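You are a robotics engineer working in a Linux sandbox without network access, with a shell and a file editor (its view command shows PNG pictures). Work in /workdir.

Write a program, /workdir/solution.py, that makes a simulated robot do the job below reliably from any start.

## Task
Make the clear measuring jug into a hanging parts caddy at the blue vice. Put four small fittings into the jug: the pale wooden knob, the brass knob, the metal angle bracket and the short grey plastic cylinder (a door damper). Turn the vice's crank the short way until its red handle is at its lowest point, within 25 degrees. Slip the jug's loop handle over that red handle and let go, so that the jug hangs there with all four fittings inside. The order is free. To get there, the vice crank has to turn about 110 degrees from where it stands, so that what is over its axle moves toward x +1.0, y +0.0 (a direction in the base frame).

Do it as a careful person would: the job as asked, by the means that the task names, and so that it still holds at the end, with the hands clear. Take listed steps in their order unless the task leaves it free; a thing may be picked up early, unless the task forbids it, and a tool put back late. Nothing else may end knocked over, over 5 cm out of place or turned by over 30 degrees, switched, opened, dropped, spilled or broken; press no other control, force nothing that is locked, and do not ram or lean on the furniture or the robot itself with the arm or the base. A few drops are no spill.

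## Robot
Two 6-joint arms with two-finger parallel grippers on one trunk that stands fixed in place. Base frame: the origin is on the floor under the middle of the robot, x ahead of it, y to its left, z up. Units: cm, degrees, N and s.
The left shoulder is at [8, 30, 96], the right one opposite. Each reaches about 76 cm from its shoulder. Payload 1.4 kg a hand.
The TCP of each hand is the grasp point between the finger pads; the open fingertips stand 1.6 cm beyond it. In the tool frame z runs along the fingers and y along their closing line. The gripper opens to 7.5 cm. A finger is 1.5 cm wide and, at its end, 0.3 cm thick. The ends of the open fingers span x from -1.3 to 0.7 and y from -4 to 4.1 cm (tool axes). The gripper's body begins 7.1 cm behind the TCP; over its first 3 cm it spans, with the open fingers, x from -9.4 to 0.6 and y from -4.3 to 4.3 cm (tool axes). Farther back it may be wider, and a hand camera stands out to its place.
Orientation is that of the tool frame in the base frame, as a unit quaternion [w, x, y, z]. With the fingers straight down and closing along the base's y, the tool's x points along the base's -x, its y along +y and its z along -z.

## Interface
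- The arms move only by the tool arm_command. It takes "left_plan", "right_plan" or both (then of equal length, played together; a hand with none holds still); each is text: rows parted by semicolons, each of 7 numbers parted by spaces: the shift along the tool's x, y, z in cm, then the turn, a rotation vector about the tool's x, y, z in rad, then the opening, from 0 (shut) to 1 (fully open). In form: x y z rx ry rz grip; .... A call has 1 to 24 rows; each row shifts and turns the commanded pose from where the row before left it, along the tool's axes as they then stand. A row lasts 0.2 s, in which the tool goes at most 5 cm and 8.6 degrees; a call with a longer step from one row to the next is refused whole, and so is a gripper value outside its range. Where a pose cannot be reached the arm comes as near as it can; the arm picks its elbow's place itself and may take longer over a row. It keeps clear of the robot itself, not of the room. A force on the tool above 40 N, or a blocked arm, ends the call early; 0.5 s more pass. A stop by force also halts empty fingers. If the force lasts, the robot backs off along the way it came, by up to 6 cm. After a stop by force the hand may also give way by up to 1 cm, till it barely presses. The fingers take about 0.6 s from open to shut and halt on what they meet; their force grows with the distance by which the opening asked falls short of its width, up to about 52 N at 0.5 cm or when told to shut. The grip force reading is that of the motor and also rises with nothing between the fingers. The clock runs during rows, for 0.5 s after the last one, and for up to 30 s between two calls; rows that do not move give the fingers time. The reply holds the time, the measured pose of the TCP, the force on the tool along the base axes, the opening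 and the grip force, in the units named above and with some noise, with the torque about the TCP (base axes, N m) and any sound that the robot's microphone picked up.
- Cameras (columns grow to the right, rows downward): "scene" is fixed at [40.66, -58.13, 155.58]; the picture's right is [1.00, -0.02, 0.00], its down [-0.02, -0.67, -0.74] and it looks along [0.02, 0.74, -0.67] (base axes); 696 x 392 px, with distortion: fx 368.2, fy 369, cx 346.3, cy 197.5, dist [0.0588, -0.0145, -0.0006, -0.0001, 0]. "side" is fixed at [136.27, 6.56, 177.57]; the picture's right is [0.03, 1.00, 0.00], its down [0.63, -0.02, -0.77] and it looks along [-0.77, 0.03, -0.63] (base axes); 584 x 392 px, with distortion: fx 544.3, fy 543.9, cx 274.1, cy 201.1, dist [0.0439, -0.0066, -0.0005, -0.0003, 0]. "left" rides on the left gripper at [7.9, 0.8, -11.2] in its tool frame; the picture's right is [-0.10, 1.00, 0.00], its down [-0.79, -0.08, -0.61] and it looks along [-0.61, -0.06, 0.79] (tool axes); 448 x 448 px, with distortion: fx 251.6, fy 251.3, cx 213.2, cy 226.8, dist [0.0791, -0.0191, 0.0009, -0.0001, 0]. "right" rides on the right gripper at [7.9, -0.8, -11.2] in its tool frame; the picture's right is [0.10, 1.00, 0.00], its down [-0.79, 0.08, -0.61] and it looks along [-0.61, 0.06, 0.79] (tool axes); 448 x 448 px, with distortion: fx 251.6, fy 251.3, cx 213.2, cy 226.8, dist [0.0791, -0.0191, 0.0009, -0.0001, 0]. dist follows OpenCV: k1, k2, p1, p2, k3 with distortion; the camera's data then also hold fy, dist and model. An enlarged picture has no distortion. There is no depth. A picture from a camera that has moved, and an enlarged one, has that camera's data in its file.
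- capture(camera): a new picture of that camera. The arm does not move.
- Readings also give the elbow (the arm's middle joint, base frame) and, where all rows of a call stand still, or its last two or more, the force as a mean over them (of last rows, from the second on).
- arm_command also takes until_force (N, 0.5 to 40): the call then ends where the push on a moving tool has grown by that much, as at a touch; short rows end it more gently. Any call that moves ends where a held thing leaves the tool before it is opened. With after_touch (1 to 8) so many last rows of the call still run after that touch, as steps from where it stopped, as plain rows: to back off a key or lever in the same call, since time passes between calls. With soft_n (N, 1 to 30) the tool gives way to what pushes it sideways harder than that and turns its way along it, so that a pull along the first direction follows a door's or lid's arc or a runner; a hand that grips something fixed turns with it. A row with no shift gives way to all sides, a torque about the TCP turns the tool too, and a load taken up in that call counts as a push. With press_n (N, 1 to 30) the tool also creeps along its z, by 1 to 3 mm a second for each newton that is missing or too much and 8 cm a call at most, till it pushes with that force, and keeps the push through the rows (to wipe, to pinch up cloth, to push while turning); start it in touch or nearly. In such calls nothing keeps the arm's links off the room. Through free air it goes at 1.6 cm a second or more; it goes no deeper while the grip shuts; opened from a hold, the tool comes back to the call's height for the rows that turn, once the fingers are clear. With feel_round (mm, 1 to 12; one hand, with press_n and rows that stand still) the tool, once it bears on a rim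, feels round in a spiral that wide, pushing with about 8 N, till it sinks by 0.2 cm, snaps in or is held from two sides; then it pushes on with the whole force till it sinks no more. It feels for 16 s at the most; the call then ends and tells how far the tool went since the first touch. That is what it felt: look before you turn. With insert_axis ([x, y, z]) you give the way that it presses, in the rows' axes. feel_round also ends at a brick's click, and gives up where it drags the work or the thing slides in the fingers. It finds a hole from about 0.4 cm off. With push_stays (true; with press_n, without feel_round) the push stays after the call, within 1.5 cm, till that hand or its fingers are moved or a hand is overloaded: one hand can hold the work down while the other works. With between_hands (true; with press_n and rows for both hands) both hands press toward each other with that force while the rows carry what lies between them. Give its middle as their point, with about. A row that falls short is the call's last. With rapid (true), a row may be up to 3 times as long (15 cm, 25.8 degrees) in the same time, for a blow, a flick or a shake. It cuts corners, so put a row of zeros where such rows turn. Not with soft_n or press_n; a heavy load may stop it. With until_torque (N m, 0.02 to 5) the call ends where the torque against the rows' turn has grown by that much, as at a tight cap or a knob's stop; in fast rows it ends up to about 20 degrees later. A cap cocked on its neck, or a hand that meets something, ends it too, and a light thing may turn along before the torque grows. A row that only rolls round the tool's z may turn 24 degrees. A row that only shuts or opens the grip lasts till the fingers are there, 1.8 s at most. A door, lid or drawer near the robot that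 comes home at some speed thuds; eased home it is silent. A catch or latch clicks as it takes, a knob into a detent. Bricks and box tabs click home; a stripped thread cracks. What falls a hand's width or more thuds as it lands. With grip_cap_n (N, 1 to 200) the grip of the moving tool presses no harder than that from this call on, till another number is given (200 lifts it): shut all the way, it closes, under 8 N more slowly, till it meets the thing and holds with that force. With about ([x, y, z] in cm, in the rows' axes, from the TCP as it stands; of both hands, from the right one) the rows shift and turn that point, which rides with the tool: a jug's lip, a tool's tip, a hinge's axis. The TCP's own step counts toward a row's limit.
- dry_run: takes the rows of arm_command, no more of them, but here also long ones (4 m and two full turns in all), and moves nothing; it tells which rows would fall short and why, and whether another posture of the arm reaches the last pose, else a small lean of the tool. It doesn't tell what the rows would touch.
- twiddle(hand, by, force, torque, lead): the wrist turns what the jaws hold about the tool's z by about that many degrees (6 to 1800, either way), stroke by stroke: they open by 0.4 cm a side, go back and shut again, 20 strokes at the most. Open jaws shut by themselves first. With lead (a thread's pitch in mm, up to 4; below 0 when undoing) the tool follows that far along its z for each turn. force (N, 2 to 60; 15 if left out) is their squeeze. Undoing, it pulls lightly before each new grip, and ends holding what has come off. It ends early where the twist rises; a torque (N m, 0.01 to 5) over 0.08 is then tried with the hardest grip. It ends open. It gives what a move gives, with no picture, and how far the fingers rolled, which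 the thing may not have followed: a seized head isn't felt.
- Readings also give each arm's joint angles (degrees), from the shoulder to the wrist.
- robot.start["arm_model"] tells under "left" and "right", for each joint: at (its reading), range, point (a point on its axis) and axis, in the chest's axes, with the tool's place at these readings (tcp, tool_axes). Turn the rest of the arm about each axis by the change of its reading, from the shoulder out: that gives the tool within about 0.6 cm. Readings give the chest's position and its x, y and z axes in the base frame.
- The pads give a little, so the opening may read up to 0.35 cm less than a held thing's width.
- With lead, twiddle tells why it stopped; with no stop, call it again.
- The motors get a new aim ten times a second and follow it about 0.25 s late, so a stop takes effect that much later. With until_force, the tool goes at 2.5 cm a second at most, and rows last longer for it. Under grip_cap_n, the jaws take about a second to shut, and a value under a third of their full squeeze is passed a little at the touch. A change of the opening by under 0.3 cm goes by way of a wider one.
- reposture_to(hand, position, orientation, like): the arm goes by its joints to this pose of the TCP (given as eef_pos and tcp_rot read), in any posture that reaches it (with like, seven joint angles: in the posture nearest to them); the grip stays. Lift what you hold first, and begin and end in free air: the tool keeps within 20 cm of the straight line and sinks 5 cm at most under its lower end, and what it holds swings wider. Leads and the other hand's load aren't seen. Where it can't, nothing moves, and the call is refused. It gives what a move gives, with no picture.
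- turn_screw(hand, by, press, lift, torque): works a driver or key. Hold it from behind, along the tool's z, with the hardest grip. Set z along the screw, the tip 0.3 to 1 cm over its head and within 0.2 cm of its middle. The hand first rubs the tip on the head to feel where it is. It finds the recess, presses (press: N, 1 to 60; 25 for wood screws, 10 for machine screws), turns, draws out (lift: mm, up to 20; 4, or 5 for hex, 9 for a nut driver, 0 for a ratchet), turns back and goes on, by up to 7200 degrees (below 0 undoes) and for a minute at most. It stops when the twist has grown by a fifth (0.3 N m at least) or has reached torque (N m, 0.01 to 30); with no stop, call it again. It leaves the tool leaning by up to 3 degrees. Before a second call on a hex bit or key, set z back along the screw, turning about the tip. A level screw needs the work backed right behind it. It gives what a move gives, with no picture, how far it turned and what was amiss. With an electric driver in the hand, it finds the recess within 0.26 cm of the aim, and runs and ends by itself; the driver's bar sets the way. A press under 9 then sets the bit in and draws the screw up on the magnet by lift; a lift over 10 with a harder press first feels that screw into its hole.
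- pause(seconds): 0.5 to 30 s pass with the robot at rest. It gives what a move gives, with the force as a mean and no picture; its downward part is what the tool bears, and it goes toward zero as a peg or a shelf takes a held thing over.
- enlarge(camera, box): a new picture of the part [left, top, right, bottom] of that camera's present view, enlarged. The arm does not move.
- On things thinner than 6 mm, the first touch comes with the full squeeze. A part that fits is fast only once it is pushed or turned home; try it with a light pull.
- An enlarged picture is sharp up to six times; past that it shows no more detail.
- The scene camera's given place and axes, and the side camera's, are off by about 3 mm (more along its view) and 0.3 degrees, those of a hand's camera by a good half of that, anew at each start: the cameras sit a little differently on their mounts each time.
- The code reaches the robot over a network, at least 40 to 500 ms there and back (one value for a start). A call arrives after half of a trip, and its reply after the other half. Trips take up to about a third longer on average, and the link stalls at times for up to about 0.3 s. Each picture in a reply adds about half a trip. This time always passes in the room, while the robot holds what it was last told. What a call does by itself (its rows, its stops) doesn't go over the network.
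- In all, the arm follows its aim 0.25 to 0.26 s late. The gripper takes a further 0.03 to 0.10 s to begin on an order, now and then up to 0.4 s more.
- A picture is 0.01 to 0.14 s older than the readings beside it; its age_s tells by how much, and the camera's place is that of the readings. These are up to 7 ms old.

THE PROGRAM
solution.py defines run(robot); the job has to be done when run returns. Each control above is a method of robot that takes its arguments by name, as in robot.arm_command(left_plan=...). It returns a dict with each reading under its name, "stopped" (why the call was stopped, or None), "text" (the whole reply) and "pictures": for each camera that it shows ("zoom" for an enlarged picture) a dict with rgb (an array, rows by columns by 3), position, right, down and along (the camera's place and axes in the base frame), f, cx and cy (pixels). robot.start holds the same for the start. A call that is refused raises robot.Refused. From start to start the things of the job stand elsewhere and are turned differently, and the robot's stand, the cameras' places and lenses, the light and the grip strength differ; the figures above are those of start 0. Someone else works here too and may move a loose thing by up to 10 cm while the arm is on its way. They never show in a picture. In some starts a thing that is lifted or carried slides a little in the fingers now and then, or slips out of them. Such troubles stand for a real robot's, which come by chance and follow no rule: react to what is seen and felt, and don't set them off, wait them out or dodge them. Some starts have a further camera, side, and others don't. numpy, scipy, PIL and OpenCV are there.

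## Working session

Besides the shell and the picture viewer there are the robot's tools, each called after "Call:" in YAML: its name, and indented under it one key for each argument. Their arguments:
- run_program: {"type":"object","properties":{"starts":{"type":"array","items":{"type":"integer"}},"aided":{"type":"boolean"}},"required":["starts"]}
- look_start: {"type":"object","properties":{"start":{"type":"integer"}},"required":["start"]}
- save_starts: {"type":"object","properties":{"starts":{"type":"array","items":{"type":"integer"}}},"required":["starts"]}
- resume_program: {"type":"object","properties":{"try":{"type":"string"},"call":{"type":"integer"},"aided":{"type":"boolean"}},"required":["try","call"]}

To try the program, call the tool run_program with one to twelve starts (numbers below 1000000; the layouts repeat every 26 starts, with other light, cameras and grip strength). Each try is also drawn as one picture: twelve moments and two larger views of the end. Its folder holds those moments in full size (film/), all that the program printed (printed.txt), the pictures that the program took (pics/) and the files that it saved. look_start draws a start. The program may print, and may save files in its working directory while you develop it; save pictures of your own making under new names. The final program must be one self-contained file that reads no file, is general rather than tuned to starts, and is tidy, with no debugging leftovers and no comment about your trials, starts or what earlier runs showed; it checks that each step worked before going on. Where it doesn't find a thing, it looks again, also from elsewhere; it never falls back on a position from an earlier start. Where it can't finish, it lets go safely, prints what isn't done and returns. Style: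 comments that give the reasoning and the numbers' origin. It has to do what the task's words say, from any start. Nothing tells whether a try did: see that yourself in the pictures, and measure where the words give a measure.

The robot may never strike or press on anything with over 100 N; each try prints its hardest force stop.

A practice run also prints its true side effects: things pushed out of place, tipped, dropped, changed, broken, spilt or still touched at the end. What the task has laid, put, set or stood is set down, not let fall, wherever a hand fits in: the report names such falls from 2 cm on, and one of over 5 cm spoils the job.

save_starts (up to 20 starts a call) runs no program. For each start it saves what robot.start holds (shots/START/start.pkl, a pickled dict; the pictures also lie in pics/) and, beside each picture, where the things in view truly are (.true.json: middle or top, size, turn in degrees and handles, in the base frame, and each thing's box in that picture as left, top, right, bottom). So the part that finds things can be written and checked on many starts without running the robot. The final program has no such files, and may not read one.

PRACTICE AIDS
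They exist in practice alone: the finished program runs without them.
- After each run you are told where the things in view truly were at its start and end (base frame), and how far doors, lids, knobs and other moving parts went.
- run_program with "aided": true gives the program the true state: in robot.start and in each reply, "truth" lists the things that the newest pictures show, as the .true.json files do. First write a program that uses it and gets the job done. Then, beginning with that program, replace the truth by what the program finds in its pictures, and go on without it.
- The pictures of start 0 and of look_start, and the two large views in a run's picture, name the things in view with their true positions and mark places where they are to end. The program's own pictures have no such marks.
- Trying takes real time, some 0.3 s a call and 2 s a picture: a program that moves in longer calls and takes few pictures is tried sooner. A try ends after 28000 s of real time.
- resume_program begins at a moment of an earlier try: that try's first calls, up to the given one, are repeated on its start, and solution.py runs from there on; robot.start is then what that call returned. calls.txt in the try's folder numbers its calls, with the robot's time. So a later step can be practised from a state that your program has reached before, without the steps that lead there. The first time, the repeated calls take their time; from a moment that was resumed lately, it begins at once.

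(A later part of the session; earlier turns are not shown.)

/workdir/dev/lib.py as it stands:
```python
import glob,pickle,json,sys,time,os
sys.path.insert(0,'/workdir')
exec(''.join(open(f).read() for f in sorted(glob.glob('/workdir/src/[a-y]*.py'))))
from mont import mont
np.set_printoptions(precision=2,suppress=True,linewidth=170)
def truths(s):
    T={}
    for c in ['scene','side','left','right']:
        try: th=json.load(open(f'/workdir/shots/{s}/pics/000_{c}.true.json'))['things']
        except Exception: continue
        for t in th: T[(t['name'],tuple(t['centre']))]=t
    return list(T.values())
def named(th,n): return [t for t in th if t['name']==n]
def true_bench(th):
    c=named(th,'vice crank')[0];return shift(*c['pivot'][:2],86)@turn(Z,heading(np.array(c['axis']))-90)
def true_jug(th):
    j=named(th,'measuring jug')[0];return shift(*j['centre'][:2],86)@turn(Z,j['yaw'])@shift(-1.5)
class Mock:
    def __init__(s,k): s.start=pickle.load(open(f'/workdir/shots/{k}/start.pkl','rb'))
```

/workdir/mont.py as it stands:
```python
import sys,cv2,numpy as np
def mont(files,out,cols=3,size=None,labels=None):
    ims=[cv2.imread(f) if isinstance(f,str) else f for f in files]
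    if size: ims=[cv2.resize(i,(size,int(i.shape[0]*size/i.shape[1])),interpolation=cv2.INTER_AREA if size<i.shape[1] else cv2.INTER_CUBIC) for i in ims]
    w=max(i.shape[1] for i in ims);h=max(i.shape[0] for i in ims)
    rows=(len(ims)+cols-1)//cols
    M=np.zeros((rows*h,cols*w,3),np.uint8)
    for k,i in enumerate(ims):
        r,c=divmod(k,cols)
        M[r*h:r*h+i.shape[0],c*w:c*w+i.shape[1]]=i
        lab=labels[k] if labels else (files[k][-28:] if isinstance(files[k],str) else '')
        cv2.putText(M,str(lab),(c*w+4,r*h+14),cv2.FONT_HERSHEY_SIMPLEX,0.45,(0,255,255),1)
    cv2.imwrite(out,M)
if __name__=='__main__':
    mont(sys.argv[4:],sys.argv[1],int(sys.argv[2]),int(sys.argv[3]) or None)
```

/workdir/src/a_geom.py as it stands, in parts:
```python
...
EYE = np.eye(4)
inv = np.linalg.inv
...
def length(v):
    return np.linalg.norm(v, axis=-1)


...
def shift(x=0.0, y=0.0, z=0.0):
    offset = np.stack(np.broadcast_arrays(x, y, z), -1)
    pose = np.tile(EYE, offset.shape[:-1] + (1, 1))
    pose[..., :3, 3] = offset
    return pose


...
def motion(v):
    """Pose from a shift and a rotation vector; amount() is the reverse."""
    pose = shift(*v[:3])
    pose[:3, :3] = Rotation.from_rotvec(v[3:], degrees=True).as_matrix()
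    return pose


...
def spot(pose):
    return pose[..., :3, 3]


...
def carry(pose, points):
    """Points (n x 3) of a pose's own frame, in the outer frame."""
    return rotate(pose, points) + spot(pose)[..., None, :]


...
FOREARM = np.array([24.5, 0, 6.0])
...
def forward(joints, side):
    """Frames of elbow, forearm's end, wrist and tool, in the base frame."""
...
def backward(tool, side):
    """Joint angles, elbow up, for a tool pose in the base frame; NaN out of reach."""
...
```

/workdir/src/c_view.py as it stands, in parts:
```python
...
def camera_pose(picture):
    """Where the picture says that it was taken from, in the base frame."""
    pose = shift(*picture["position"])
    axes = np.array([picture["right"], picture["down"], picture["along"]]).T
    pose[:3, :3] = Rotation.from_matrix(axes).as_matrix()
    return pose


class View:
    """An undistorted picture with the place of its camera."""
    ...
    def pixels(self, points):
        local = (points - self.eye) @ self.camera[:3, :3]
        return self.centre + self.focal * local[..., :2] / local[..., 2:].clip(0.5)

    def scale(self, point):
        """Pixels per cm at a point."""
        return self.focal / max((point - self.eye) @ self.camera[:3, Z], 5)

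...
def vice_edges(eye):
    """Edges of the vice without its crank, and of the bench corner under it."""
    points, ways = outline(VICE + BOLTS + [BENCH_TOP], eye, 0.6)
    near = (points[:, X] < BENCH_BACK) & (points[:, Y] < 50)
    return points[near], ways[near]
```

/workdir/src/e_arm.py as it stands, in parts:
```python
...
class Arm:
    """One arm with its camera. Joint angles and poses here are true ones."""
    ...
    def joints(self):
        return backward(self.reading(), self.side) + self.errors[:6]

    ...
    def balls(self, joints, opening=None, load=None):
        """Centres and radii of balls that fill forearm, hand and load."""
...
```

Call:
run_program:
  starts: [20,4]
  aided: true

```text
start 20: the program ran to its end; ended at 117 s after 81 calls; force stops 0; side effects: none; picture: runs/008_start20/film.png
truly, at the start (base frame, cm): door knob middle [50.7, 10.8, 87.3], turned 165.0 degrees; measuring jug middle [62.9, 43.3, 93.2], turned 11.0 degrees; angle bracket middle [48.4, 18.9, 88.0], turned -125.0 degrees; door damper middle [51.6, 23.9, 86.7], turned -180.0 degrees; door knob middle [57.1, 30.7, 87.3], turned -117.0 degrees; vice crank middle [62.4, -5.1, 91.7], turned to 70.0 degrees (shut -900.0, open 1350.0); vice jaw middle [61.0, 3.9, 95.4], slid to 0.16 (shut -2.0, open 3.0)
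truly, at the end (base frame, cm): door knob middle [50.7, 10.8, 87.3], turned 165.0 degrees; measuring jug middle [62.2, -8.2, 77.4], turned -8.0 degrees; angle bracket middle [48.4, 18.9, 88.0], turned -125.0 degrees; door damper middle [51.6, 23.9, 86.7], turned -180.0 degrees; door knob middle [57.1, 30.7, 87.3], turned -117.0 degrees; vice crank middle [61.3, -5.1, 89.7], turned to 169.4 degrees (shut -900.0, open 1350.0); vice jaw middle [61.0, 4.1, 95.4], slid to 0.38 (shut -2.0, open 3.0)
truly, parts that move: vice crank turns from -900 (shut) to 1350 (open) degrees: 70 at the start, 70 to 182 on the way, 169.4 at the end; vice jaw slides from -20 (shut) to 30 (open) mm: 1.6 at the start, 1.6 to 4 on the way, 3.8 at the end; handle drawer slides from 0 (shut) to 400 (open) mm: 0 at the start, 0 to 0 on the way, 0 at the end; borer switch slides from 0 (shut) to 14 (open) mm: 0 at the start, 0 to 0 on the way, 0 at the end
[-0.2, -0.4, 3.8]), (16.5, [-5.0, -1.9, 2.0]), (21.9, [-11.6, -1.0, 0.5]), (23.9, [-3.7, 0.6, -0.8]), (24.9, [-9.8, -0.3, -0.6]), (26.0, [14.7, 2.1, 2.3]), (28.2, [-9.6, -0.5, -0.8]), (30.6, [6.9, 0.8, 4.5]), (31.8, [6.2, -0.2, 3.5])]
 look left q 0.75 change [-0.31  1.14  0.57 -2.94  1.69 -0.53]
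 look left q 0.29 change [-0.  0. -0. -0. -0.  0.]
grip -105.00000000000001 50.082343407728615 45 0 1.9752456563241858 2.0
 look left q -1.00 change [0. 0. 0. 0. 0. 0.]
down t 61.0 tcp [-0.01 39.54 11.57] miss [-0.94  0.1  -0.78 -0.46 -1.3   0.15] F [3.3, 1.1, 1.1] open 3.6 gf 0.1
settled t 62.9 tcp [ 0.07 39.62 12.83] miss [ 0.04 -0.05 -0.01  0.24  0.1   0.09] F [4.2, 1.4, 0.5] open 3.6 gf 0.0
 look left q -1.00 change [-0.  0.  0.  0.  0.  0.]
gripped t 64.5 tcp [ 0.14 39.7  12.97] miss [ 0.18 -0.14  0.03  0.25  0.46 -0.16] F [4.6, 0.2, 0.5] open 0.61 gf 50.2
 look left q -1.00 change [-0.  0.  0.  0.  0.  0.]
   jug [ 2.6 45.   7.3 10.6 45.9  8.1] 6.0 1 [17.3, 12.0, 14.5] crank 182.0
lifted t 66.6 tcp [-0.57 39.5  15.44] miss [-0.66  0.14  0.21 -0.15 -1.42  0.25] F [-3.6, -0.3, -6.1] open 0.59 gf 49.9
 look left q -1.00 change [ 0.  0.  0.  0. -0. -0.]
   jug [ 1.6 44.8  9.6  9.6 45.7 10.2] 6.0 2 [17.3, 12.0, 14.5] crank 182.0
entry t 85.8 tcp [ -9.3  -17.57  -5.31] miss [-0.99  0.15  0.22 -0.11 -1.53 -1.03] F [-5.8, 11.8, 5.0] open 0.54 gf 50.2
 look left q -1.00 change [-0. -0. -0.  0. -0. -0.]
entry t 94.1 tcp [ -9.07 -17.84  -3.72] miss [ 0.59  0.01 -0.16  0.08  0.28  0.54] F [4.2, -7.3, -5.6] open 0.54 gf 50.3
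   jug [ -0.9 -12.7  -5.9   3.8 -13.7   0.6] -11.0 49 [17.3, 12.0, 14.5] crank 182.0
on t 98.8 tcp [ -9.48 -10.02  -6.53] miss [-2.23  0.23  0.48 -0.6  -2.13 -2.43] F [2.5, -4.4, -5.6] open 0.44 gf 49.7
 look left q 0.23 change [-0.  0.  0. -0.  0. -0.]
seat t 101.4 tcp [ -7.75 -10.7   -6.06] miss [ 0.1   0.28  0.32  0.22 -0.12 -0.14] F [-6.0, 5.5, 3.6] open 0.44 gf 50.0
seat t 105.4 tcp [ -7.38 -10.55  -6.07] miss [ 0.02  0.09 -0.02 -0.25  0.15 -0.11] F [-2.8, 0.7, 1.1] open 0.44 gf 50.1
 look left q 0.19 change [-0.  0.  0. -0.  0.  0.]
   jug [ 1.1 -5.9 -7.8  5.6 -6.7 -1.1] -9.0 51 [17.3, 12.0, 14.5] crank 169.1
loose t 107.2 tcp [ -6.97 -10.14  -6.02] miss  F [-1.0, 1.0, 1.1] open 1.26 gf 0.3
 look left q 0.17 change [-0.  0.  0.  0.  0.  0.]
   jug [ 1.2 -6.  -8.6  5.  -6.5 -1.5] -8.0 56 [17.3, 12.0, 14.5] crank 169.4
 look left q 0.26 change [ 0.  0. -0. -0.  0.  0.]
   jug [ 1.2 -6.  -8.6  5.  -6.5 -1.5] -8.0 56 [17.3, 12.0, 14.5] crank 169.4

start 4: the program ran to its end; ended at 11 s after 5 calls; force stops 0; side effects: none; picture: runs/008_start4/film.png
truly, at the start (base frame, cm): door knob middle [41.8, 39.7, 87.3], turned -34.0 degrees; measuring jug middle [44.8, 71.2, 93.2], turned 22.0 degrees; angle bracket middle [39.0, 55.5, 88.0], turned -4.0 degrees; door damper middle [38.4, 47.4, 86.7], turned -112.0 degrees; door knob middle [48.5, 58.3, 87.3], turned 76.0 degrees; vice crank middle [52.4, 24.9, 91.7], turned to 70.0 degrees (shut -900.0, open 1350.0); vice jaw middle [51.0, 33.9, 95.4], slid to 0.16 (shut -2.0, open 3.0)
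truly, at the end (base frame, cm): door knob middle [41.8, 39.7, 87.3], turned -34.0 degrees; measuring jug middle [44.8, 71.2, 93.2], turned 22.0 degrees; angle bracket middle [39.0, 55.5, 88.0], turned -4.0 degrees; door damper middle [38.4, 47.4, 86.7], turned -112.0 degrees; door knob middle [48.5, 58.3, 87.3], turned 76.0 degrees; vice crank middle [52.4, 24.9, 91.7], turned to 70.0 degrees (shut -900.0, open 1350.0); vice jaw middle [51.0, 33.9, 95.4], slid to 0.16 (shut -2.0, open 3.0)
truly, parts that move: vice crank turns from -900 (shut) to 1350 (open) degrees: 70 at the start, 70 to 70 on the way, 70 at the end; vice jaw slides from -20 (shut) to 30 (open) mm: 1.6 at the start, 1.6 to 1.6 on the way, 1.6 at the end
bench err [-0.54 -0.14 -0.09  0.    0.    0.15]
TROUBLE the left arm stopped: stopped in row 6 (left hand): the arm was blocked; the commanded pose is now the measured one
```

```bash
cd /workdir && head -6 runs/008_start20/printed.txt | cut -c1-200; cat >> dev/lib.py <<'E'
def load(d): return pickle.load(open(f'/workdir/runs/{d}/log.pkl','rb'))
def tagged(L,tag): return [L[i+1]['r']['pictures']['zoom'] for i,l in enumerate(L) if l['call']=='mark' and l['tag']==tag]
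def looks(L): return [(L[i-1]['r']['pictures']['zoom'],l,L[i-1]['r'].get('truth')) for i,l in enumerate(L) if l['call']=='mark' and l['tag']=='look']
def bgr(p,g=.7,k=1): return cv2.resize((255*(p['rgb'][:,:,::-1]/255.)**g).astype(np.uint8),None,fx=k,fy=k,interpolation=cv2.INTER_CUBIC)
def dots(im,view,P,col=(0,255,0),k=1):
    for x,y in (view.pixels(P)+.5)*k-.5:
        if abs(x)<5000 and abs(y)<5000: cv2.circle(im,(int(round(x)),int(round(y))),1 if k>1.5 else 0,col,-1)
    return im
E
python3 - <<'E'
exec(open('/workdir/dev/lib.py').read())
L=load('008_start4')
for l in L:
    if l['call']=='arm_command': print(list(l['kw']),l['r']['text'][:700]); print(l['kw'])
L=load('008_start20')
ims=[]
for p,m,t in looks(L):
    v=View(p,m['camera']);ims.append(dots(bgr(p),v,vice_edges(v.eye)[0]))
mont(ims[:4]+ims[4:5]+ims[7:8]+ims[-5:]+[bgr(tagged(L,'end side')[0])[:,100:500]],'/workdir/v/a.png',4,448)
E
```

```text
bench err [ 0.21  0.54  0.16  0.    0.   -0.06]
 look right q 0.79 change [ 1.   -0.35  0.62 -1.35  2.35  1.45]
 look right q 0.43 change [ 0.  0.  0. -0.  0.  0.]
 look right q 0.86 change [-0.25  0.05  0.15 -0.05 -0.31 -0.25]
crank 182.5690425604368 182.0 right
[(14.5, [-0.2, -0.4, 3.8]), (16.5, [-5.0, -1.9, 2.0]), (21.9, [-11.6, -1.0, 0.5]), (23.9, [-3.7, 0.6, -0.8]), (24.9, [-9.8, -0.3, -0.6]), (26.0, [14.7, 2.1, 2.3]), (28.2, [-9.6, -0.5, -0.8]), (30.6, [
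['right_plan'] t: 6.0
left_eef_pos: [18.62, 62.44, 88.71]
left_tcp_rot: [-0.003, -0.002, 1.0, 0.006]
left_contact_force: [-0.2, -0.2, -0.7]
left_moment: [0.0, 0.0, -0.01]
left_opening: 7.51
left_grasp_force: 0.0
left_joint angles: [-62.1, 23.2, 0.0, 98.0, 58.4, 90.6, -61.8]
left_elbow: [11.79, 40.9, 120.3]
right_eef_pos: [28.87, -46.3, 103.05]
right_tcp_rot: [0.129, 0.298, 0.945, -0.042]
right_contact_force: [1.4, 0.4, 0.6]
right_moment: [-0.06, -0.03, -0.03]
right_opening: 7.51
right_grasp_force: 0.0
right_joint angles: [-35.4, -1.8, 0.0, 94.1, 72.1, 90.1, -0.3]
right_elbow: [7.0, -30.7, 122.4]
right joints allow a turn about the tool's z of: [120.0, -120.0]
chest position: [0.02, 0.0, 96.01]
chest axes: 
{'right_plan': '0.08914 -0.71842 -0.57594 -0.00005 -0.00898 0.02160 1.00000;0.21405 -1.43397 -1.14907 0.00049 -0.01804 0.04337 1.00000;0.39065 -2.14275 -1.71870 0.00222 -0.02731 0.06550 1.00000;0.43835 -2.13556 -1.71610 0.00406 -0.02767 0.06611 1.00000;0.48763 -2.12568 -1.71501 0.00597 -0.02809 0.06679 1.00000;0.53913 -2.11282 -1.71541 0.00796 -0.02858 0.06757 1.00000;0.59313 -2.09669 -1.71728 0.01006 -0.02914 0.06844 1.00000;0.65025 -2.07685 -1.72060 0.01229 -0.02978 0.06941 1.00000;0.71104 -2.05276 -1.72532 0.01467 -0.03052 0.07050 1.00000;0.48800 -1.36210 -1.15263 0.01119 -0.02081 0.04766 1.00000;0.24415 -0.68080 -0.57676 0.00604 -0.01056 0.02404 1.00000'}
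['left_plan'] t: 8.9
left_eef_pos: [28.53, 49.43, 93.08]
left_tcp_rot: [-0.222, 0.333, 0.909, 0.114]
left_contact_force: [2.2, 1.7, 0.0]
left_moment: [-0.07, -0.07, -0.02]
left_opening: 7.51
left_grasp_force: 0.1
left_joint angles: [-19.7, 19.1, 0.0, 103.6, 69.5, 116.4, -57.1]
left_elbow: [16.01, 33.6, 120.9]
right_eef_pos: [28.84, -46.29, 103.02]
right_tcp_rot: [0.128, 0.299, 0.945, -0.042]
right_contact_force: [3.3, -1.5, 0.9]
right_moment: [-0.06, -0.01, -0.04]
right_opening: 7.51
right_grasp_force: 0.0
right_joint angles: [-35.4, -1.8, 0.0, 94.2, 72.1, 90.1, -0.3]
right_elbow: [6.9, -30.7, 122.39]
left joints allow a turn about the tool's z of: [60.0, -180.0]
chest position: [0.02, 0.0, 96.01]
chest a
{'left_plan': '-0.67650 -0.64463 -0.14631 -0.00173 0.02488 0.03292 1.00000;-1.30154 -1.25235 -0.35779 -0.00659 0.04931 0.06615 1.00000;-1.83885 -1.75539 -0.70413 -0.01749 0.07245 0.09927 1.00000;-1.72818 -1.56993 -0.91880 -0.02631 0.07051 0.09872 1.00000;-1.61513 -1.38609 -1.11465 -0.03472 0.06841 0.09759 1.00000;-1.50050 -1.20485 -1.29235 -0.04271 0.06619 0.09594 1.00000;-1.38513 -1.02701 -1.45266 -0.05025 0.06390 0.09382 1.00000;-0.85679 -0.56526 -1.06312 -0.03746 0.04133 0.06115 1.00000;-0.40655 -0.24239 -0.56012 -0.01987 0.02028 0.03011 1.00000'}
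['left_plan'] t: 10.9
left_eef_pos: [30.58, 47.78, 94.97]
left_tcp_rot: [-0.27, 0.388, 0.854, 0.217]
left_contact_force: [-0.6, -0.2, 0.7]
left_moment: [0.01, -0.05, -0.04]
left_opening: 7.51
left_grasp_force: 0.2
left_joint angles: [-10.2, 18.9, 0.0, 105.6, 69.2, 128.5, -54.3]
left_elbow: [16.4, 31.91, 121.01]
right_eef_pos: [28.88, -46.29, 103.01]
right_tcp_rot: [0.128, 0.298, 0.945, -0.042]
right_contact_force: [0.1, 0.6, -0.9]
right_moment: [-0.02, 0.0, 0.0]
right_opening: 7.51
right_grasp_force: 0.1
right_joint angles: [-35.3, -1.8, 0.0, 94.2, 72.0, 90.2, -0.3]
right_elbow: [7.0, -30.7, 122.39]
left joints allow a turn about the tool's z of: [60.0, -180.0]
the left forearm leant on something, up to 2
{'left_plan': '-0.40228 -0.14678 -0.28753 -0.01787 0.02479 0.02702 1.00000;-0.78673 -0.26121 -0.62551 -0.03816 0.04866 0.05322 1.00000;-1.13260 -0.29874 -1.07038 -0.06294 0.07071 0.07754 1.00000;-1.06097 -0.16059 -1.23604 -0.06928 0.06806 0.07446 1.00000;-0.98316 -0.02605 -1.38581 -0.07506 0.06548 0.07110 1.00000;-0.90034 0.10474 -1.52020 -0.08029 0.06300 0.06753 1.00000;-0.81362 0.23166 -1.63979 -0.08502 0.06064 0.06381 1.00000;-0.72396 0.35475 -1.74517 -0.08926 0.05841 0.05998 1.00000;-0.63229 0.47387 -1.83712 -0.09304 0.05633 0.05610 1.00000;-0.35457 0.40374 -1.26651 -0.06392 0.03649 0.03522 1.00000;-0.15382 0.23272 -0.64252 -0.03248 0.01794 0.01696 1.00000'}
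```

View /workdir/v/a.png

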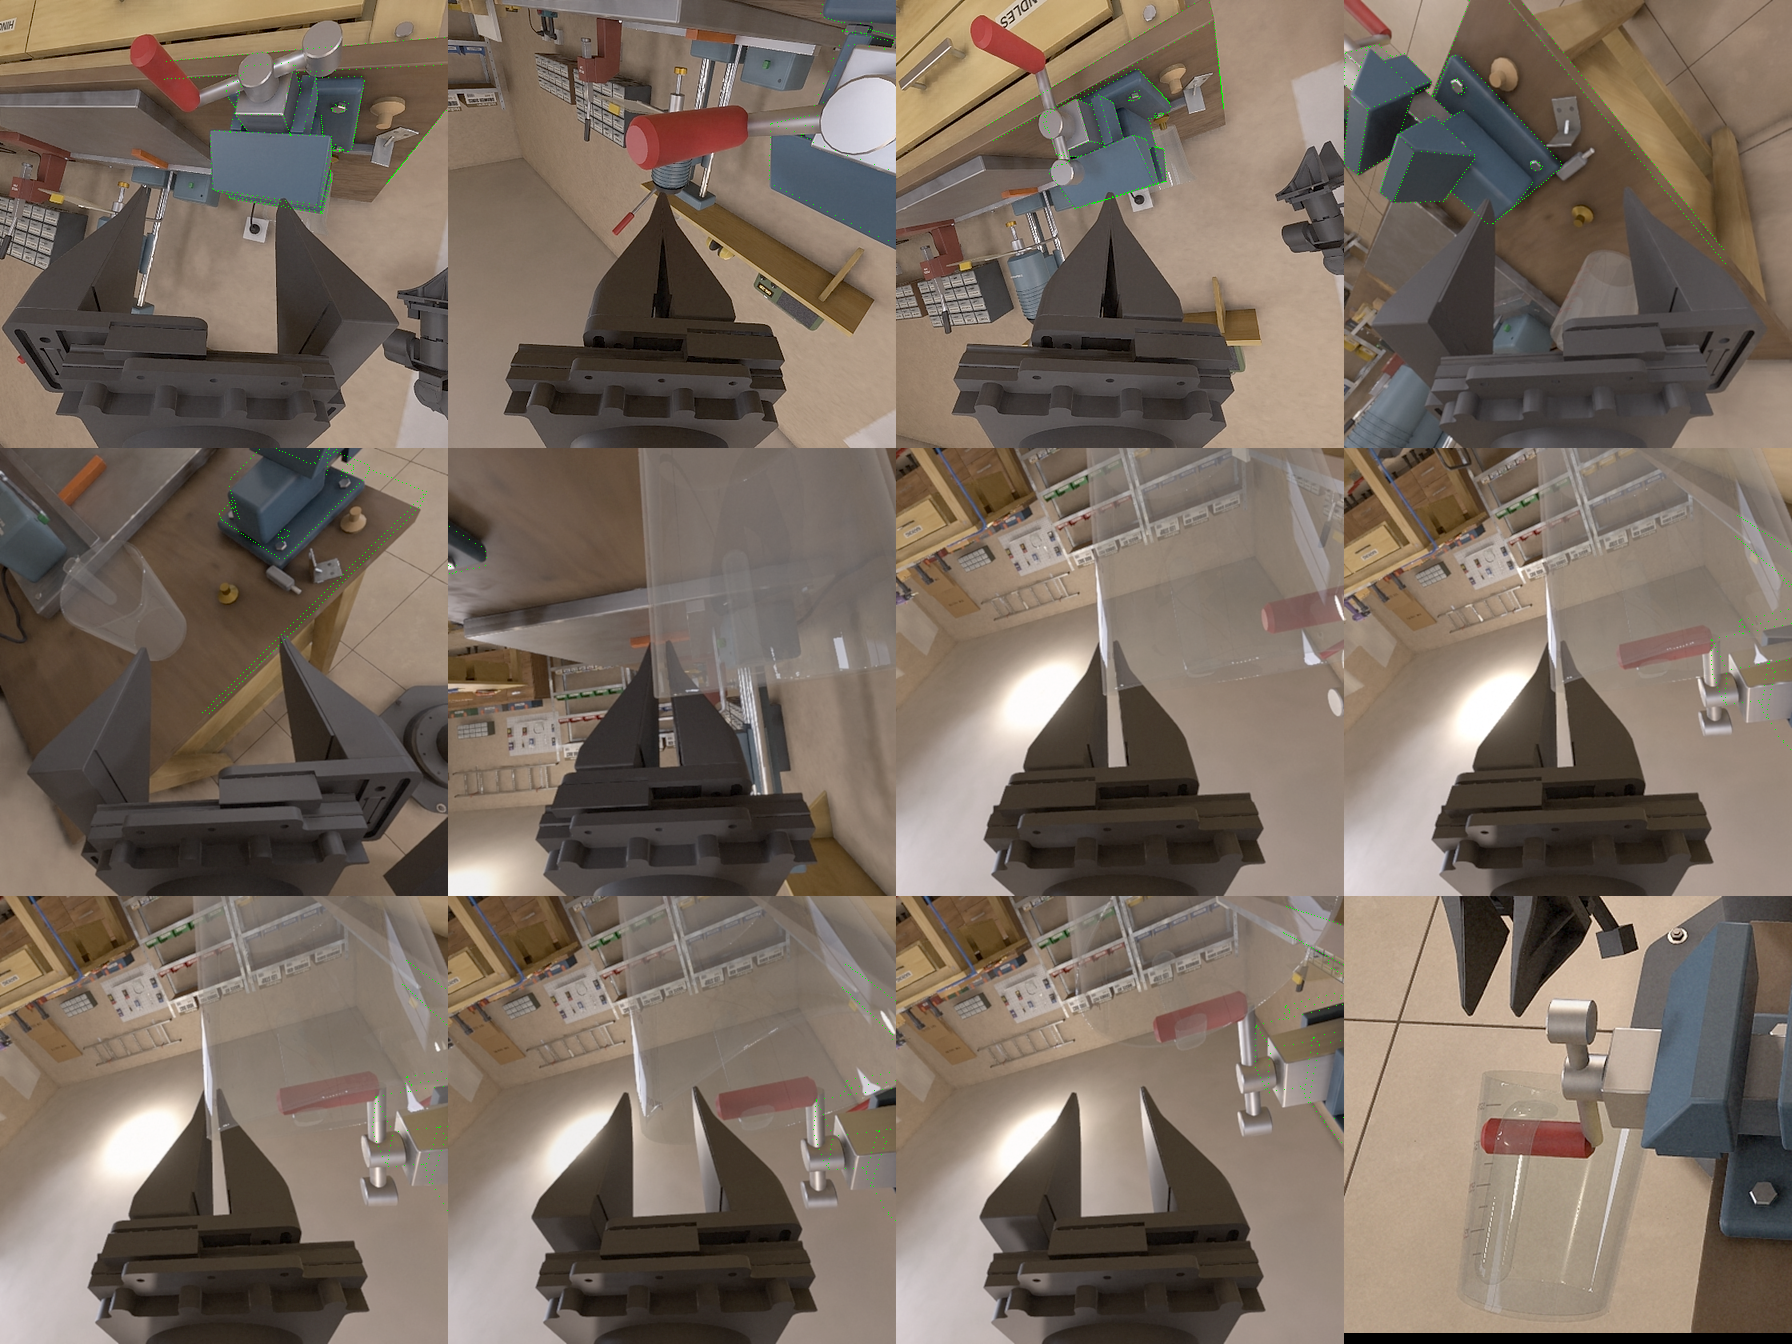

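```bash
cd /workdir && python3 - <<'E'
exec(open('/workdir/dev/lib.py').read())
L=load('008_start4')
print([l for l in L if l['call']=='arm_command'][-1]['r']['text'][560:])
fs=sorted(glob.glob('runs/008_start4/film/*'));print(fs)
mont(fs[-3:],'/workdir/v/a.png',2,800)
E
```

```text
ight_elbow: [7.0, -30.7, 122.39]
left joints allow a turn about the tool's z of: [60.0, -180.0]
the left forearm leant on something, up to 29 N
chest position: [0.02, 0.0, 96.01]
chest axes: [[1.0, 0.0, 0.0], [0.0, 1.0, 0.0], [0.0, 0.0, 1.0]]
stops so far: 1
stopped in row 6 (left hand): the arm was blocked; the commanded pose is now the measured one
['runs/008_start4/film/00_0s.png', 'runs/008_start4/film/01_0s.png', 'runs/008_start4/film/02_0s.png', 'runs/008_start4/film/03_6s.png', 'runs/008_start4/film/04_6s.png', 'runs/008_start4/film/05_6s.png', 'runs/008_start4/film/06_6s.png', 'runs/008_start4/film/07_6s.png', 'runs/008_start4/film/08_6s.png', 'runs/008_start4/film/09_11s.png', 'runs/008_start4/film/10_11s.png', 'runs/008_start4/film/11_11s.png']
```

View /workdir/v/a.png

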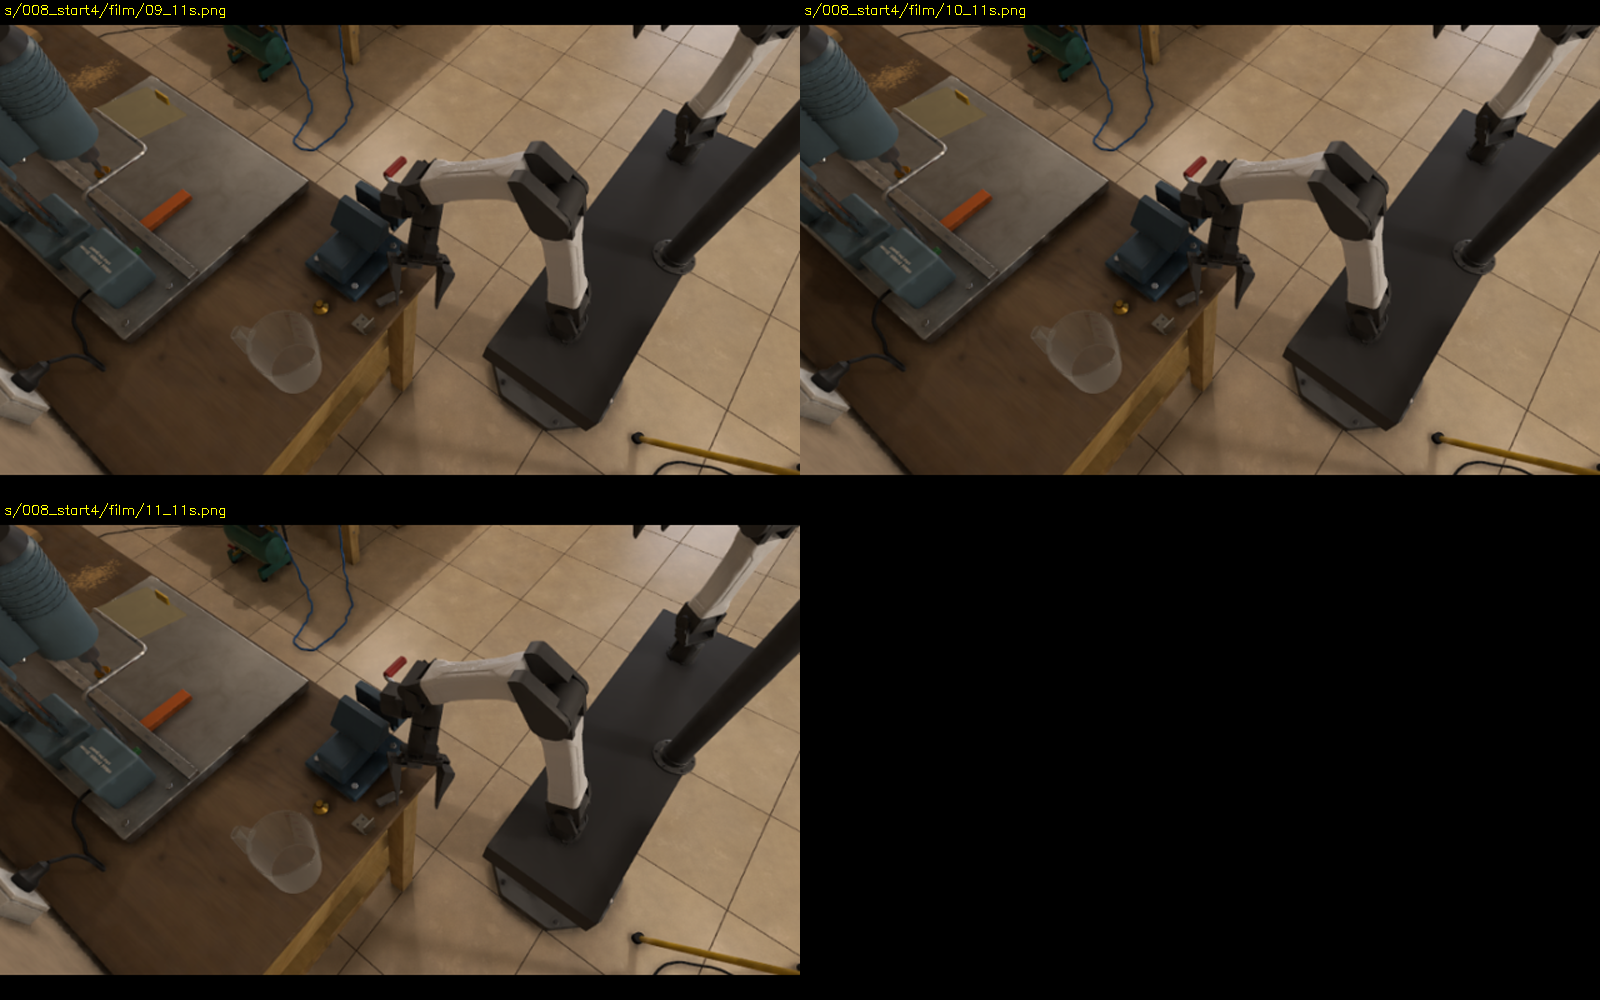

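```bash
cd /workdir && python3 - <<'E'
exec(open('/workdir/dev/lib.py').read())
def rel(q,side):
    e,l,w,t=forward(np.array(q,float),side);return carry(inv(e)@t,np.array([[8.7,.8*side,-11.7],[4,0,-11.9],[0,0,-7]]))
print(rel([-10.2,18.9,105.6,69.2,128.5,-54.3],1))
print(rel([-19.7,19.1,103.6,69.5,116.4,-57.1],1))
out=[]
for f in glob.glob('runs/*/log.pkl'):
    for l in pickle.load(open(f,'rb')):
        r=l.get('r') or {}
        for n,s in(('left',1),('right',-1)):
            if n+'_joint angles' in r:
                q=np.array(r[n+'_joint angles'])[[0,1,3,4,5,6]];c=rel(q,s)[0]
                a=np.array([0,0,6.]);b=FOREARM;t=np.clip((c-a)@(b-a)/24.5**2,0,1)
                out.append((round(length(c-a-t*(b-a)),1),*c.round(1),*q))
print(np.array(sorted(set(out))[:8]))
E
python3 - <<'E'
exec(open('/workdir/dev/lib.py').read())
# tracking error vs. torque
L=load('008_start20')
def pose_of(r,n):
    w,*v=r[n+'_tcp_rot'];p=shift(*r[n+'_eef_pos']);p[:3,:3]=Rotation.from_quat([*v,w]).as_matrix();return p
cmd=pose_of(L[0]['r'],'left');prev=None
for l in L:
    if l['call']=='arm_command' and 'left_plan' in l['kw']:
        c0=cmd
        for row in l['kw']['left_plan'].split(';'):
            v=np.array(row.split(),float);c1=cmd;cmd=cmd@motion(np.r_[v[:3],np.degrees(v[3:6])])
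        m=pose_of(l['r'],'left');qc=backward(cmd,1);qm=backward(m,1)
        print(l['r']['t'],l['r']['left_opening'],'q',qm.round(),'dcmd',(qc-backward(c0,1)).round(1),'e',qc-qm)
E
```

```text
[[19.5  11.75 -0.54]
 [22.35  8.28 -2.14]
 [26.61  8.78 -6.79]]
[[20.82 12.43 -2.55]
 [23.2   8.42 -3.55]
 [27.3   7.59 -8.3 ]]
[[ 11.9  25.5 -11.8   6.7 -46.2  -8.6 109.6  54.   37.3  99. ]
 [ 11.9  25.5 -11.8   6.8 -46.4  -8.7 109.8  53.9  37.2  99.2]
 [ 12.3  27.8 -11.9   5.9 -39.6   1.4  92.7  79.   39.4 107.9]
 [ 12.3  27.8 -11.9   5.9 -39.6   1.5  92.7  79.   39.5 107.9]
 [ 12.3  27.8 -11.9   6.  -39.6   1.3  92.7  78.3  39.4 107.9]
 [ 12.7  18.9 -11.8   1.3 -30.1  12.7  75.7  77.7  48.1  64.1]
 [ 13.5  19.5  11.8  -0.5 -10.2  18.9 105.6  69.2 128.5 -54.3]
 [ 13.6  14.7  -5.5  -6.4 -24.6  24.2  57.4  74.4  51.8  17.5]]
4.8 7.5 q [-35.  -1.  94.  73.  90.  -0.] dcmd [-35.2 -28.7   1.2  13.2  -0.1   0.4] e [-0.23 -0.69  0.45  0.15 -0.    0.41]
39.3 7.5 q [ 4.  6. 82. 67. 80. 54.] dcmd [ 38.9   8.4 -12.9  -5.5 -10.8  54. ] e [ 0.05  0.86 -0.9  -0.19 -0.52 -0.13]
40.5 7.5 q [ 4.  6. 82. 67. 80. 54.] dcmd [0. 0. 0. 0. 0. 0.] e [ 0.05  0.85 -0.87 -0.21 -0.52 -0.13]
44.6 7.5 q [-46.  -9. 110.  54.  37.  99.] dcmd [-50.1 -15.4  28.4 -13.7 -42.3  45.5] e [-0.31 -0.39  0.25 -0.39 -0.43  0.38]
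45.8 7.5 q [-46.  -9. 110.  54.  37.  99.] dcmd [0. 0. 0. 0. 0. 0.] e [-0.31 -0.39  0.25 -0.39 -0.43  0.38]
47.9 3.6 q [-46.  -9. 110.  54.  37.  99.] dcmd [0. 0. 0. 0. 0. 0.] e [-0.07 -0.4   0.06 -0.27 -0.26  0.2 ]
51.6 3.6 q [-28.  12.  79.  43.  59.  31.] dcmd [ 18.7  22.1 -32.  -10.8  22.5 -69. ] e [ 0.36  0.71 -0.64 -0.28  0.33 -0.41]
54.1 3.6 q [ -9.  29.  62.  36.  82. -11.] dcmd [ 19.1  16.4 -16.   -7.3  22.7 -41.5] e [ 0.22  0.7  -0.37 -0.28  0.13 -0.39]
55.2 3.6 q [ -9.  29.  62.  35.  82. -11.] dcmd [-0.   0.3  0.1 -0.1 -0.2 -0.1] e [ 0.14  0.78 -0.38  0.06 -0.16 -0.43]
56.2 3.6 q [ -9.  29.  62.  35.  82. -11.] dcmd [-0.1  0.1 -0.   0.3 -0.3 -0. ] e [ 0.08  0.75 -0.34  0.42 -0.14 -0.35]
57.2 3.6 q [ -9.  29.  62.  36.  82. -11.] dcmd [-0.1 -0.   0.   0.4  0.   0.1] e [ 0.08  0.46 -0.06  0.37 -0.02 -0.23]
58.2 3.6 q [ -9.  29.  62.  36.  82. -11.] dcmd [-0.  -0.3  0.3 -0.1  0.1  0.1] e [ 0.08  0.18  0.13  0.31  0.04 -0.19]
61.0 3.6 q [ -9.  29.  78.  21.  82. -11.] dcmd [  0.   -0.9  15.6 -14.7   0.    0. ] e [ 0.11 -0.68  0.23 -0.21  0.21 -0.16]
62.0 3.6 q [ -9.  28.  77.  22.  82. -11.] dcmd [ 0.  -1.1 -0.2 -0.   0.2  0.1] e [ 0.12 -0.98  0.23 -0.36  0.39 -0.04]
62.9 3.6 q [ -9.  28.  77.  21.  82. -11.] dcmd [ 0.  -0.3  0.  -0.1  0.2  0.1] e [ 0.1  -0.96  0.2  -0.19  0.16 -0.16]
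64.5 0.61 q [ -9.  28.  77.  21.  82. -11.] dcmd [0. 0. 0. 0. 0. 0.] e [ 0.19 -0.86  0.13  0.13  0.28  0.1 ]
66.6 0.59 q [ -9.  28.  71.  30.  82. -11.] dcmd [-0.  -0.  -7.4  7.3 -0.   0. ] e [ 0.1  -0.64 -0.9  -1.11  0.25 -0.1 ]
70.2 0.59 q [  7.  21.  77.  34.  90. -20.] dcmd [ 16.2  -7.7   7.3   4.8   8.6 -10.3] e [ 0.25 -1.38  0.02 -1.02  0.87 -0.88]
74.6 0.59 q [29. 21. 46. 27. 99. -3.] dcmd [ 21.8   0.8 -32.5  -8.8   8.7  17.5] e [ 0.29 -0.5  -0.54 -2.63  0.43 -0.12]
78.6 0.54 q [ 54.  52.  38.  -5. 130. -14.] dcmd [ 25.2  31.4  -8.2 -31.5  30.2 -11.9] e [ 0.18  0.1  -0.76 -2.33  0.1  -1.08]
83.7 0.54 q [ 58.  76.  58. -29. 118.  -9.] dcmd [  3.9  24.5  20.9 -24.2 -11.9   6.3] e [ 0.19 -0.1   0.16 -2.01  0.14 -0.19]
85.8 0.54 q [ 59.  84.  53. -56. 140. -17.] dcmd [  1.2   8.   -4.4 -26.6  21.7  -8.7] e [ 0.15 -0.02 -0.18 -2.29 -0.12 -0.96]
86.8 0.54 q [ 59.  84.  53. -58. 139. -18.] dcmd [-0.1 -0.5  0.3 -2.  -0.5 -0.7] e [ 0.12 -0.62  0.09 -1.9  -0.15 -0.72]
87.8 0.54 q [ 59.  84.  53. -58. 139. -18.] dcmd [-0.  -0.6  0.3  0.3 -0.   0.2] e [ 0.1  -1.16  0.36 -1.66 -0.17 -0.49]
88.8 0.54 q [ 59.  84.  54. -58. 139. -18.] dcmd [-0.  -0.5  0.3  0.2 -0.   0.2] e [ 0.11 -1.72  0.42 -1.45 -0.2  -0.32]
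89.8 0.54 q [ 59.  84.  54. -58. 139. -18.] dcmd [ 0.  -0.6  0.1  0.2 -0.   0.2] e [ 0.09 -2.06  0.25 -1.37 -0.19 -0.33]
90.9 0.54 q [ 59.  84.  54. -58. 139. -18.] dcmd [-0.  -0.3 -0.2  0.1  0.  -0. ] e [ 0.08 -1.96 -0.04 -1.46 -0.16 -0.39]
91.9 0.54 q [ 59.  83.  54. -58. 139. -18.] dcmd [-0.   0.1 -0.3 -0.1  0.  -0.1] e [ 0.07 -1.69 -0.29 -1.51 -0.1  -0.4 ]
93.0 0.54 q [ 59.  83.  54. -58. 139. -18.] dcmd [-0.   0.3 -0.2 -0.   0.1 -0. ] e [ 0.05 -1.36 -0.62 -1.6  -0.24 -0.47]
94.1 0.54 q [ 59.  83.  54. -57. 139. -17.] dcmd [-0.   0.3 -0.3 -0.1 -0.1 -0.1] e [ 0.06 -0.89 -0.43 -1.81 -0.22 -0.68]
98.8 0.44 q [ 55.  74.  82. -72. 135. -17.] dcmd [ -4.6 -10.8  29.2 -14.6  -4.4   0.7] e [-0.3  -2.2   0.51 -1.64 -0.46 -0.25]
101.4 0.44 q [ 54.  77.  76. -72. 134. -17.] dcmd [-1.6  5.7 -7.1  1.6 -1.6  0.2] e [-0.8   0.45 -0.35 -0.31 -1.15 -0.3 ]
102.4 0.44 q [ 53.  77.  76. -72. 133. -17.] dcmd [-0.6 -0.   0.1 -0.1 -0.8  0.2] e [-0.85  0.41 -0.21 -0.37 -0.76 -0.16]
103.4 0.44 q [ 53.  77.  76. -72. 133. -17.] dcmd [-0.  -0.   0.1 -0.1  0.4  0.1] e [-0.82  0.42 -0.16 -0.39 -0.21 -0.14]
104.4 0.44 q [ 53.  77.  76. -72. 133. -17.] dcmd [ 0.   0.   0.  -0.   0.5  0. ] e [-0.81  0.32  0.02 -0.39  0.15 -0.07]
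105.4 0.44 q [ 53.  77.  76. -72. 133. -17.] dcmd [ 0.  -0.1  0.2  0.   0.4  0.1] e [-0.82  0.21  0.17 -0.35  0.42  0.1 ]
107.2 1.26 q [ 53.  77.  76. -72. 133. -17.] dcmd [0. 0. 0. 0. 0. 0.] e [-0.26  0.34  0.07 -0.43  0.54 -0.23]
108.6 3.55 q [ 53.  77.  75. -72. 133. -17.] dcmd [0. 0. 0. 0. 0. 0.] e [-0.32  0.23  0.21 -0.34  0.1  -0.04]
112.0 3.55 q [ 58.  65.  91. -75. 138. -18.] dcmd [  5.8 -13.6  16.   -3.1   4.9  -0.9] e [ 0.2  -1.39  1.02 -0.4   0.07 -0.16]
```

```bash
cd /workdir && cat >> dev/lib.py <<'E'
def undist(p):
    K=np.array([[p['f'],0,p['cx']],[0,p['fy'],p['cy']],[0,0,1]]);N=K.copy();N[1,1]=p['f']
    return dict(p,rgb=cv2.undistort(p['rgb'],K,p['dist'],None,N))
E
python3 - <<'E'
exec(open('/workdir/dev/lib.py').read())
ims=[]
for s,n in((15,'right'),(0,'left'),(37,'right'),(16,'left'),(20,'right'),(17,'left')):
    m=Mock(s);a=Arm(m,n,EYE);p=undist(m.start['pictures']['scene']);v=View(p,camera_pose(p));k=5
    im=bgr(p,.5,k);c,r=a.balls(a.joints())
    e,l,w,t=forward(a.joints(),a.side)
    ex=carry(l,np.array([[6.5,0,-7.4],[3,0,-3]]));c=np.r_[c,ex];r=np.r_[r,3.8,3.8]
    for i,(P,R) in enumerate(zip(c,r)):
        u=(v.pixels(P)+.5)*k;cv2.circle(im,(int(u[0]),int(u[1])),max(1,int(R*v.scale(P)*k)),(0,255,0) if i<len(c)-2 else (0,0,255),1)
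    u=((v.pixels(spot(w))+.5)*k).astype(int);im=cv2.copyMakeBorder(im,300,300,300,300,0);ims.append(im[u[1]:u[1]+600,u[0]:u[0]+600])
mont(ims,'/workdir/v/a.png',3,600)
E
```

```text
(no output)
```

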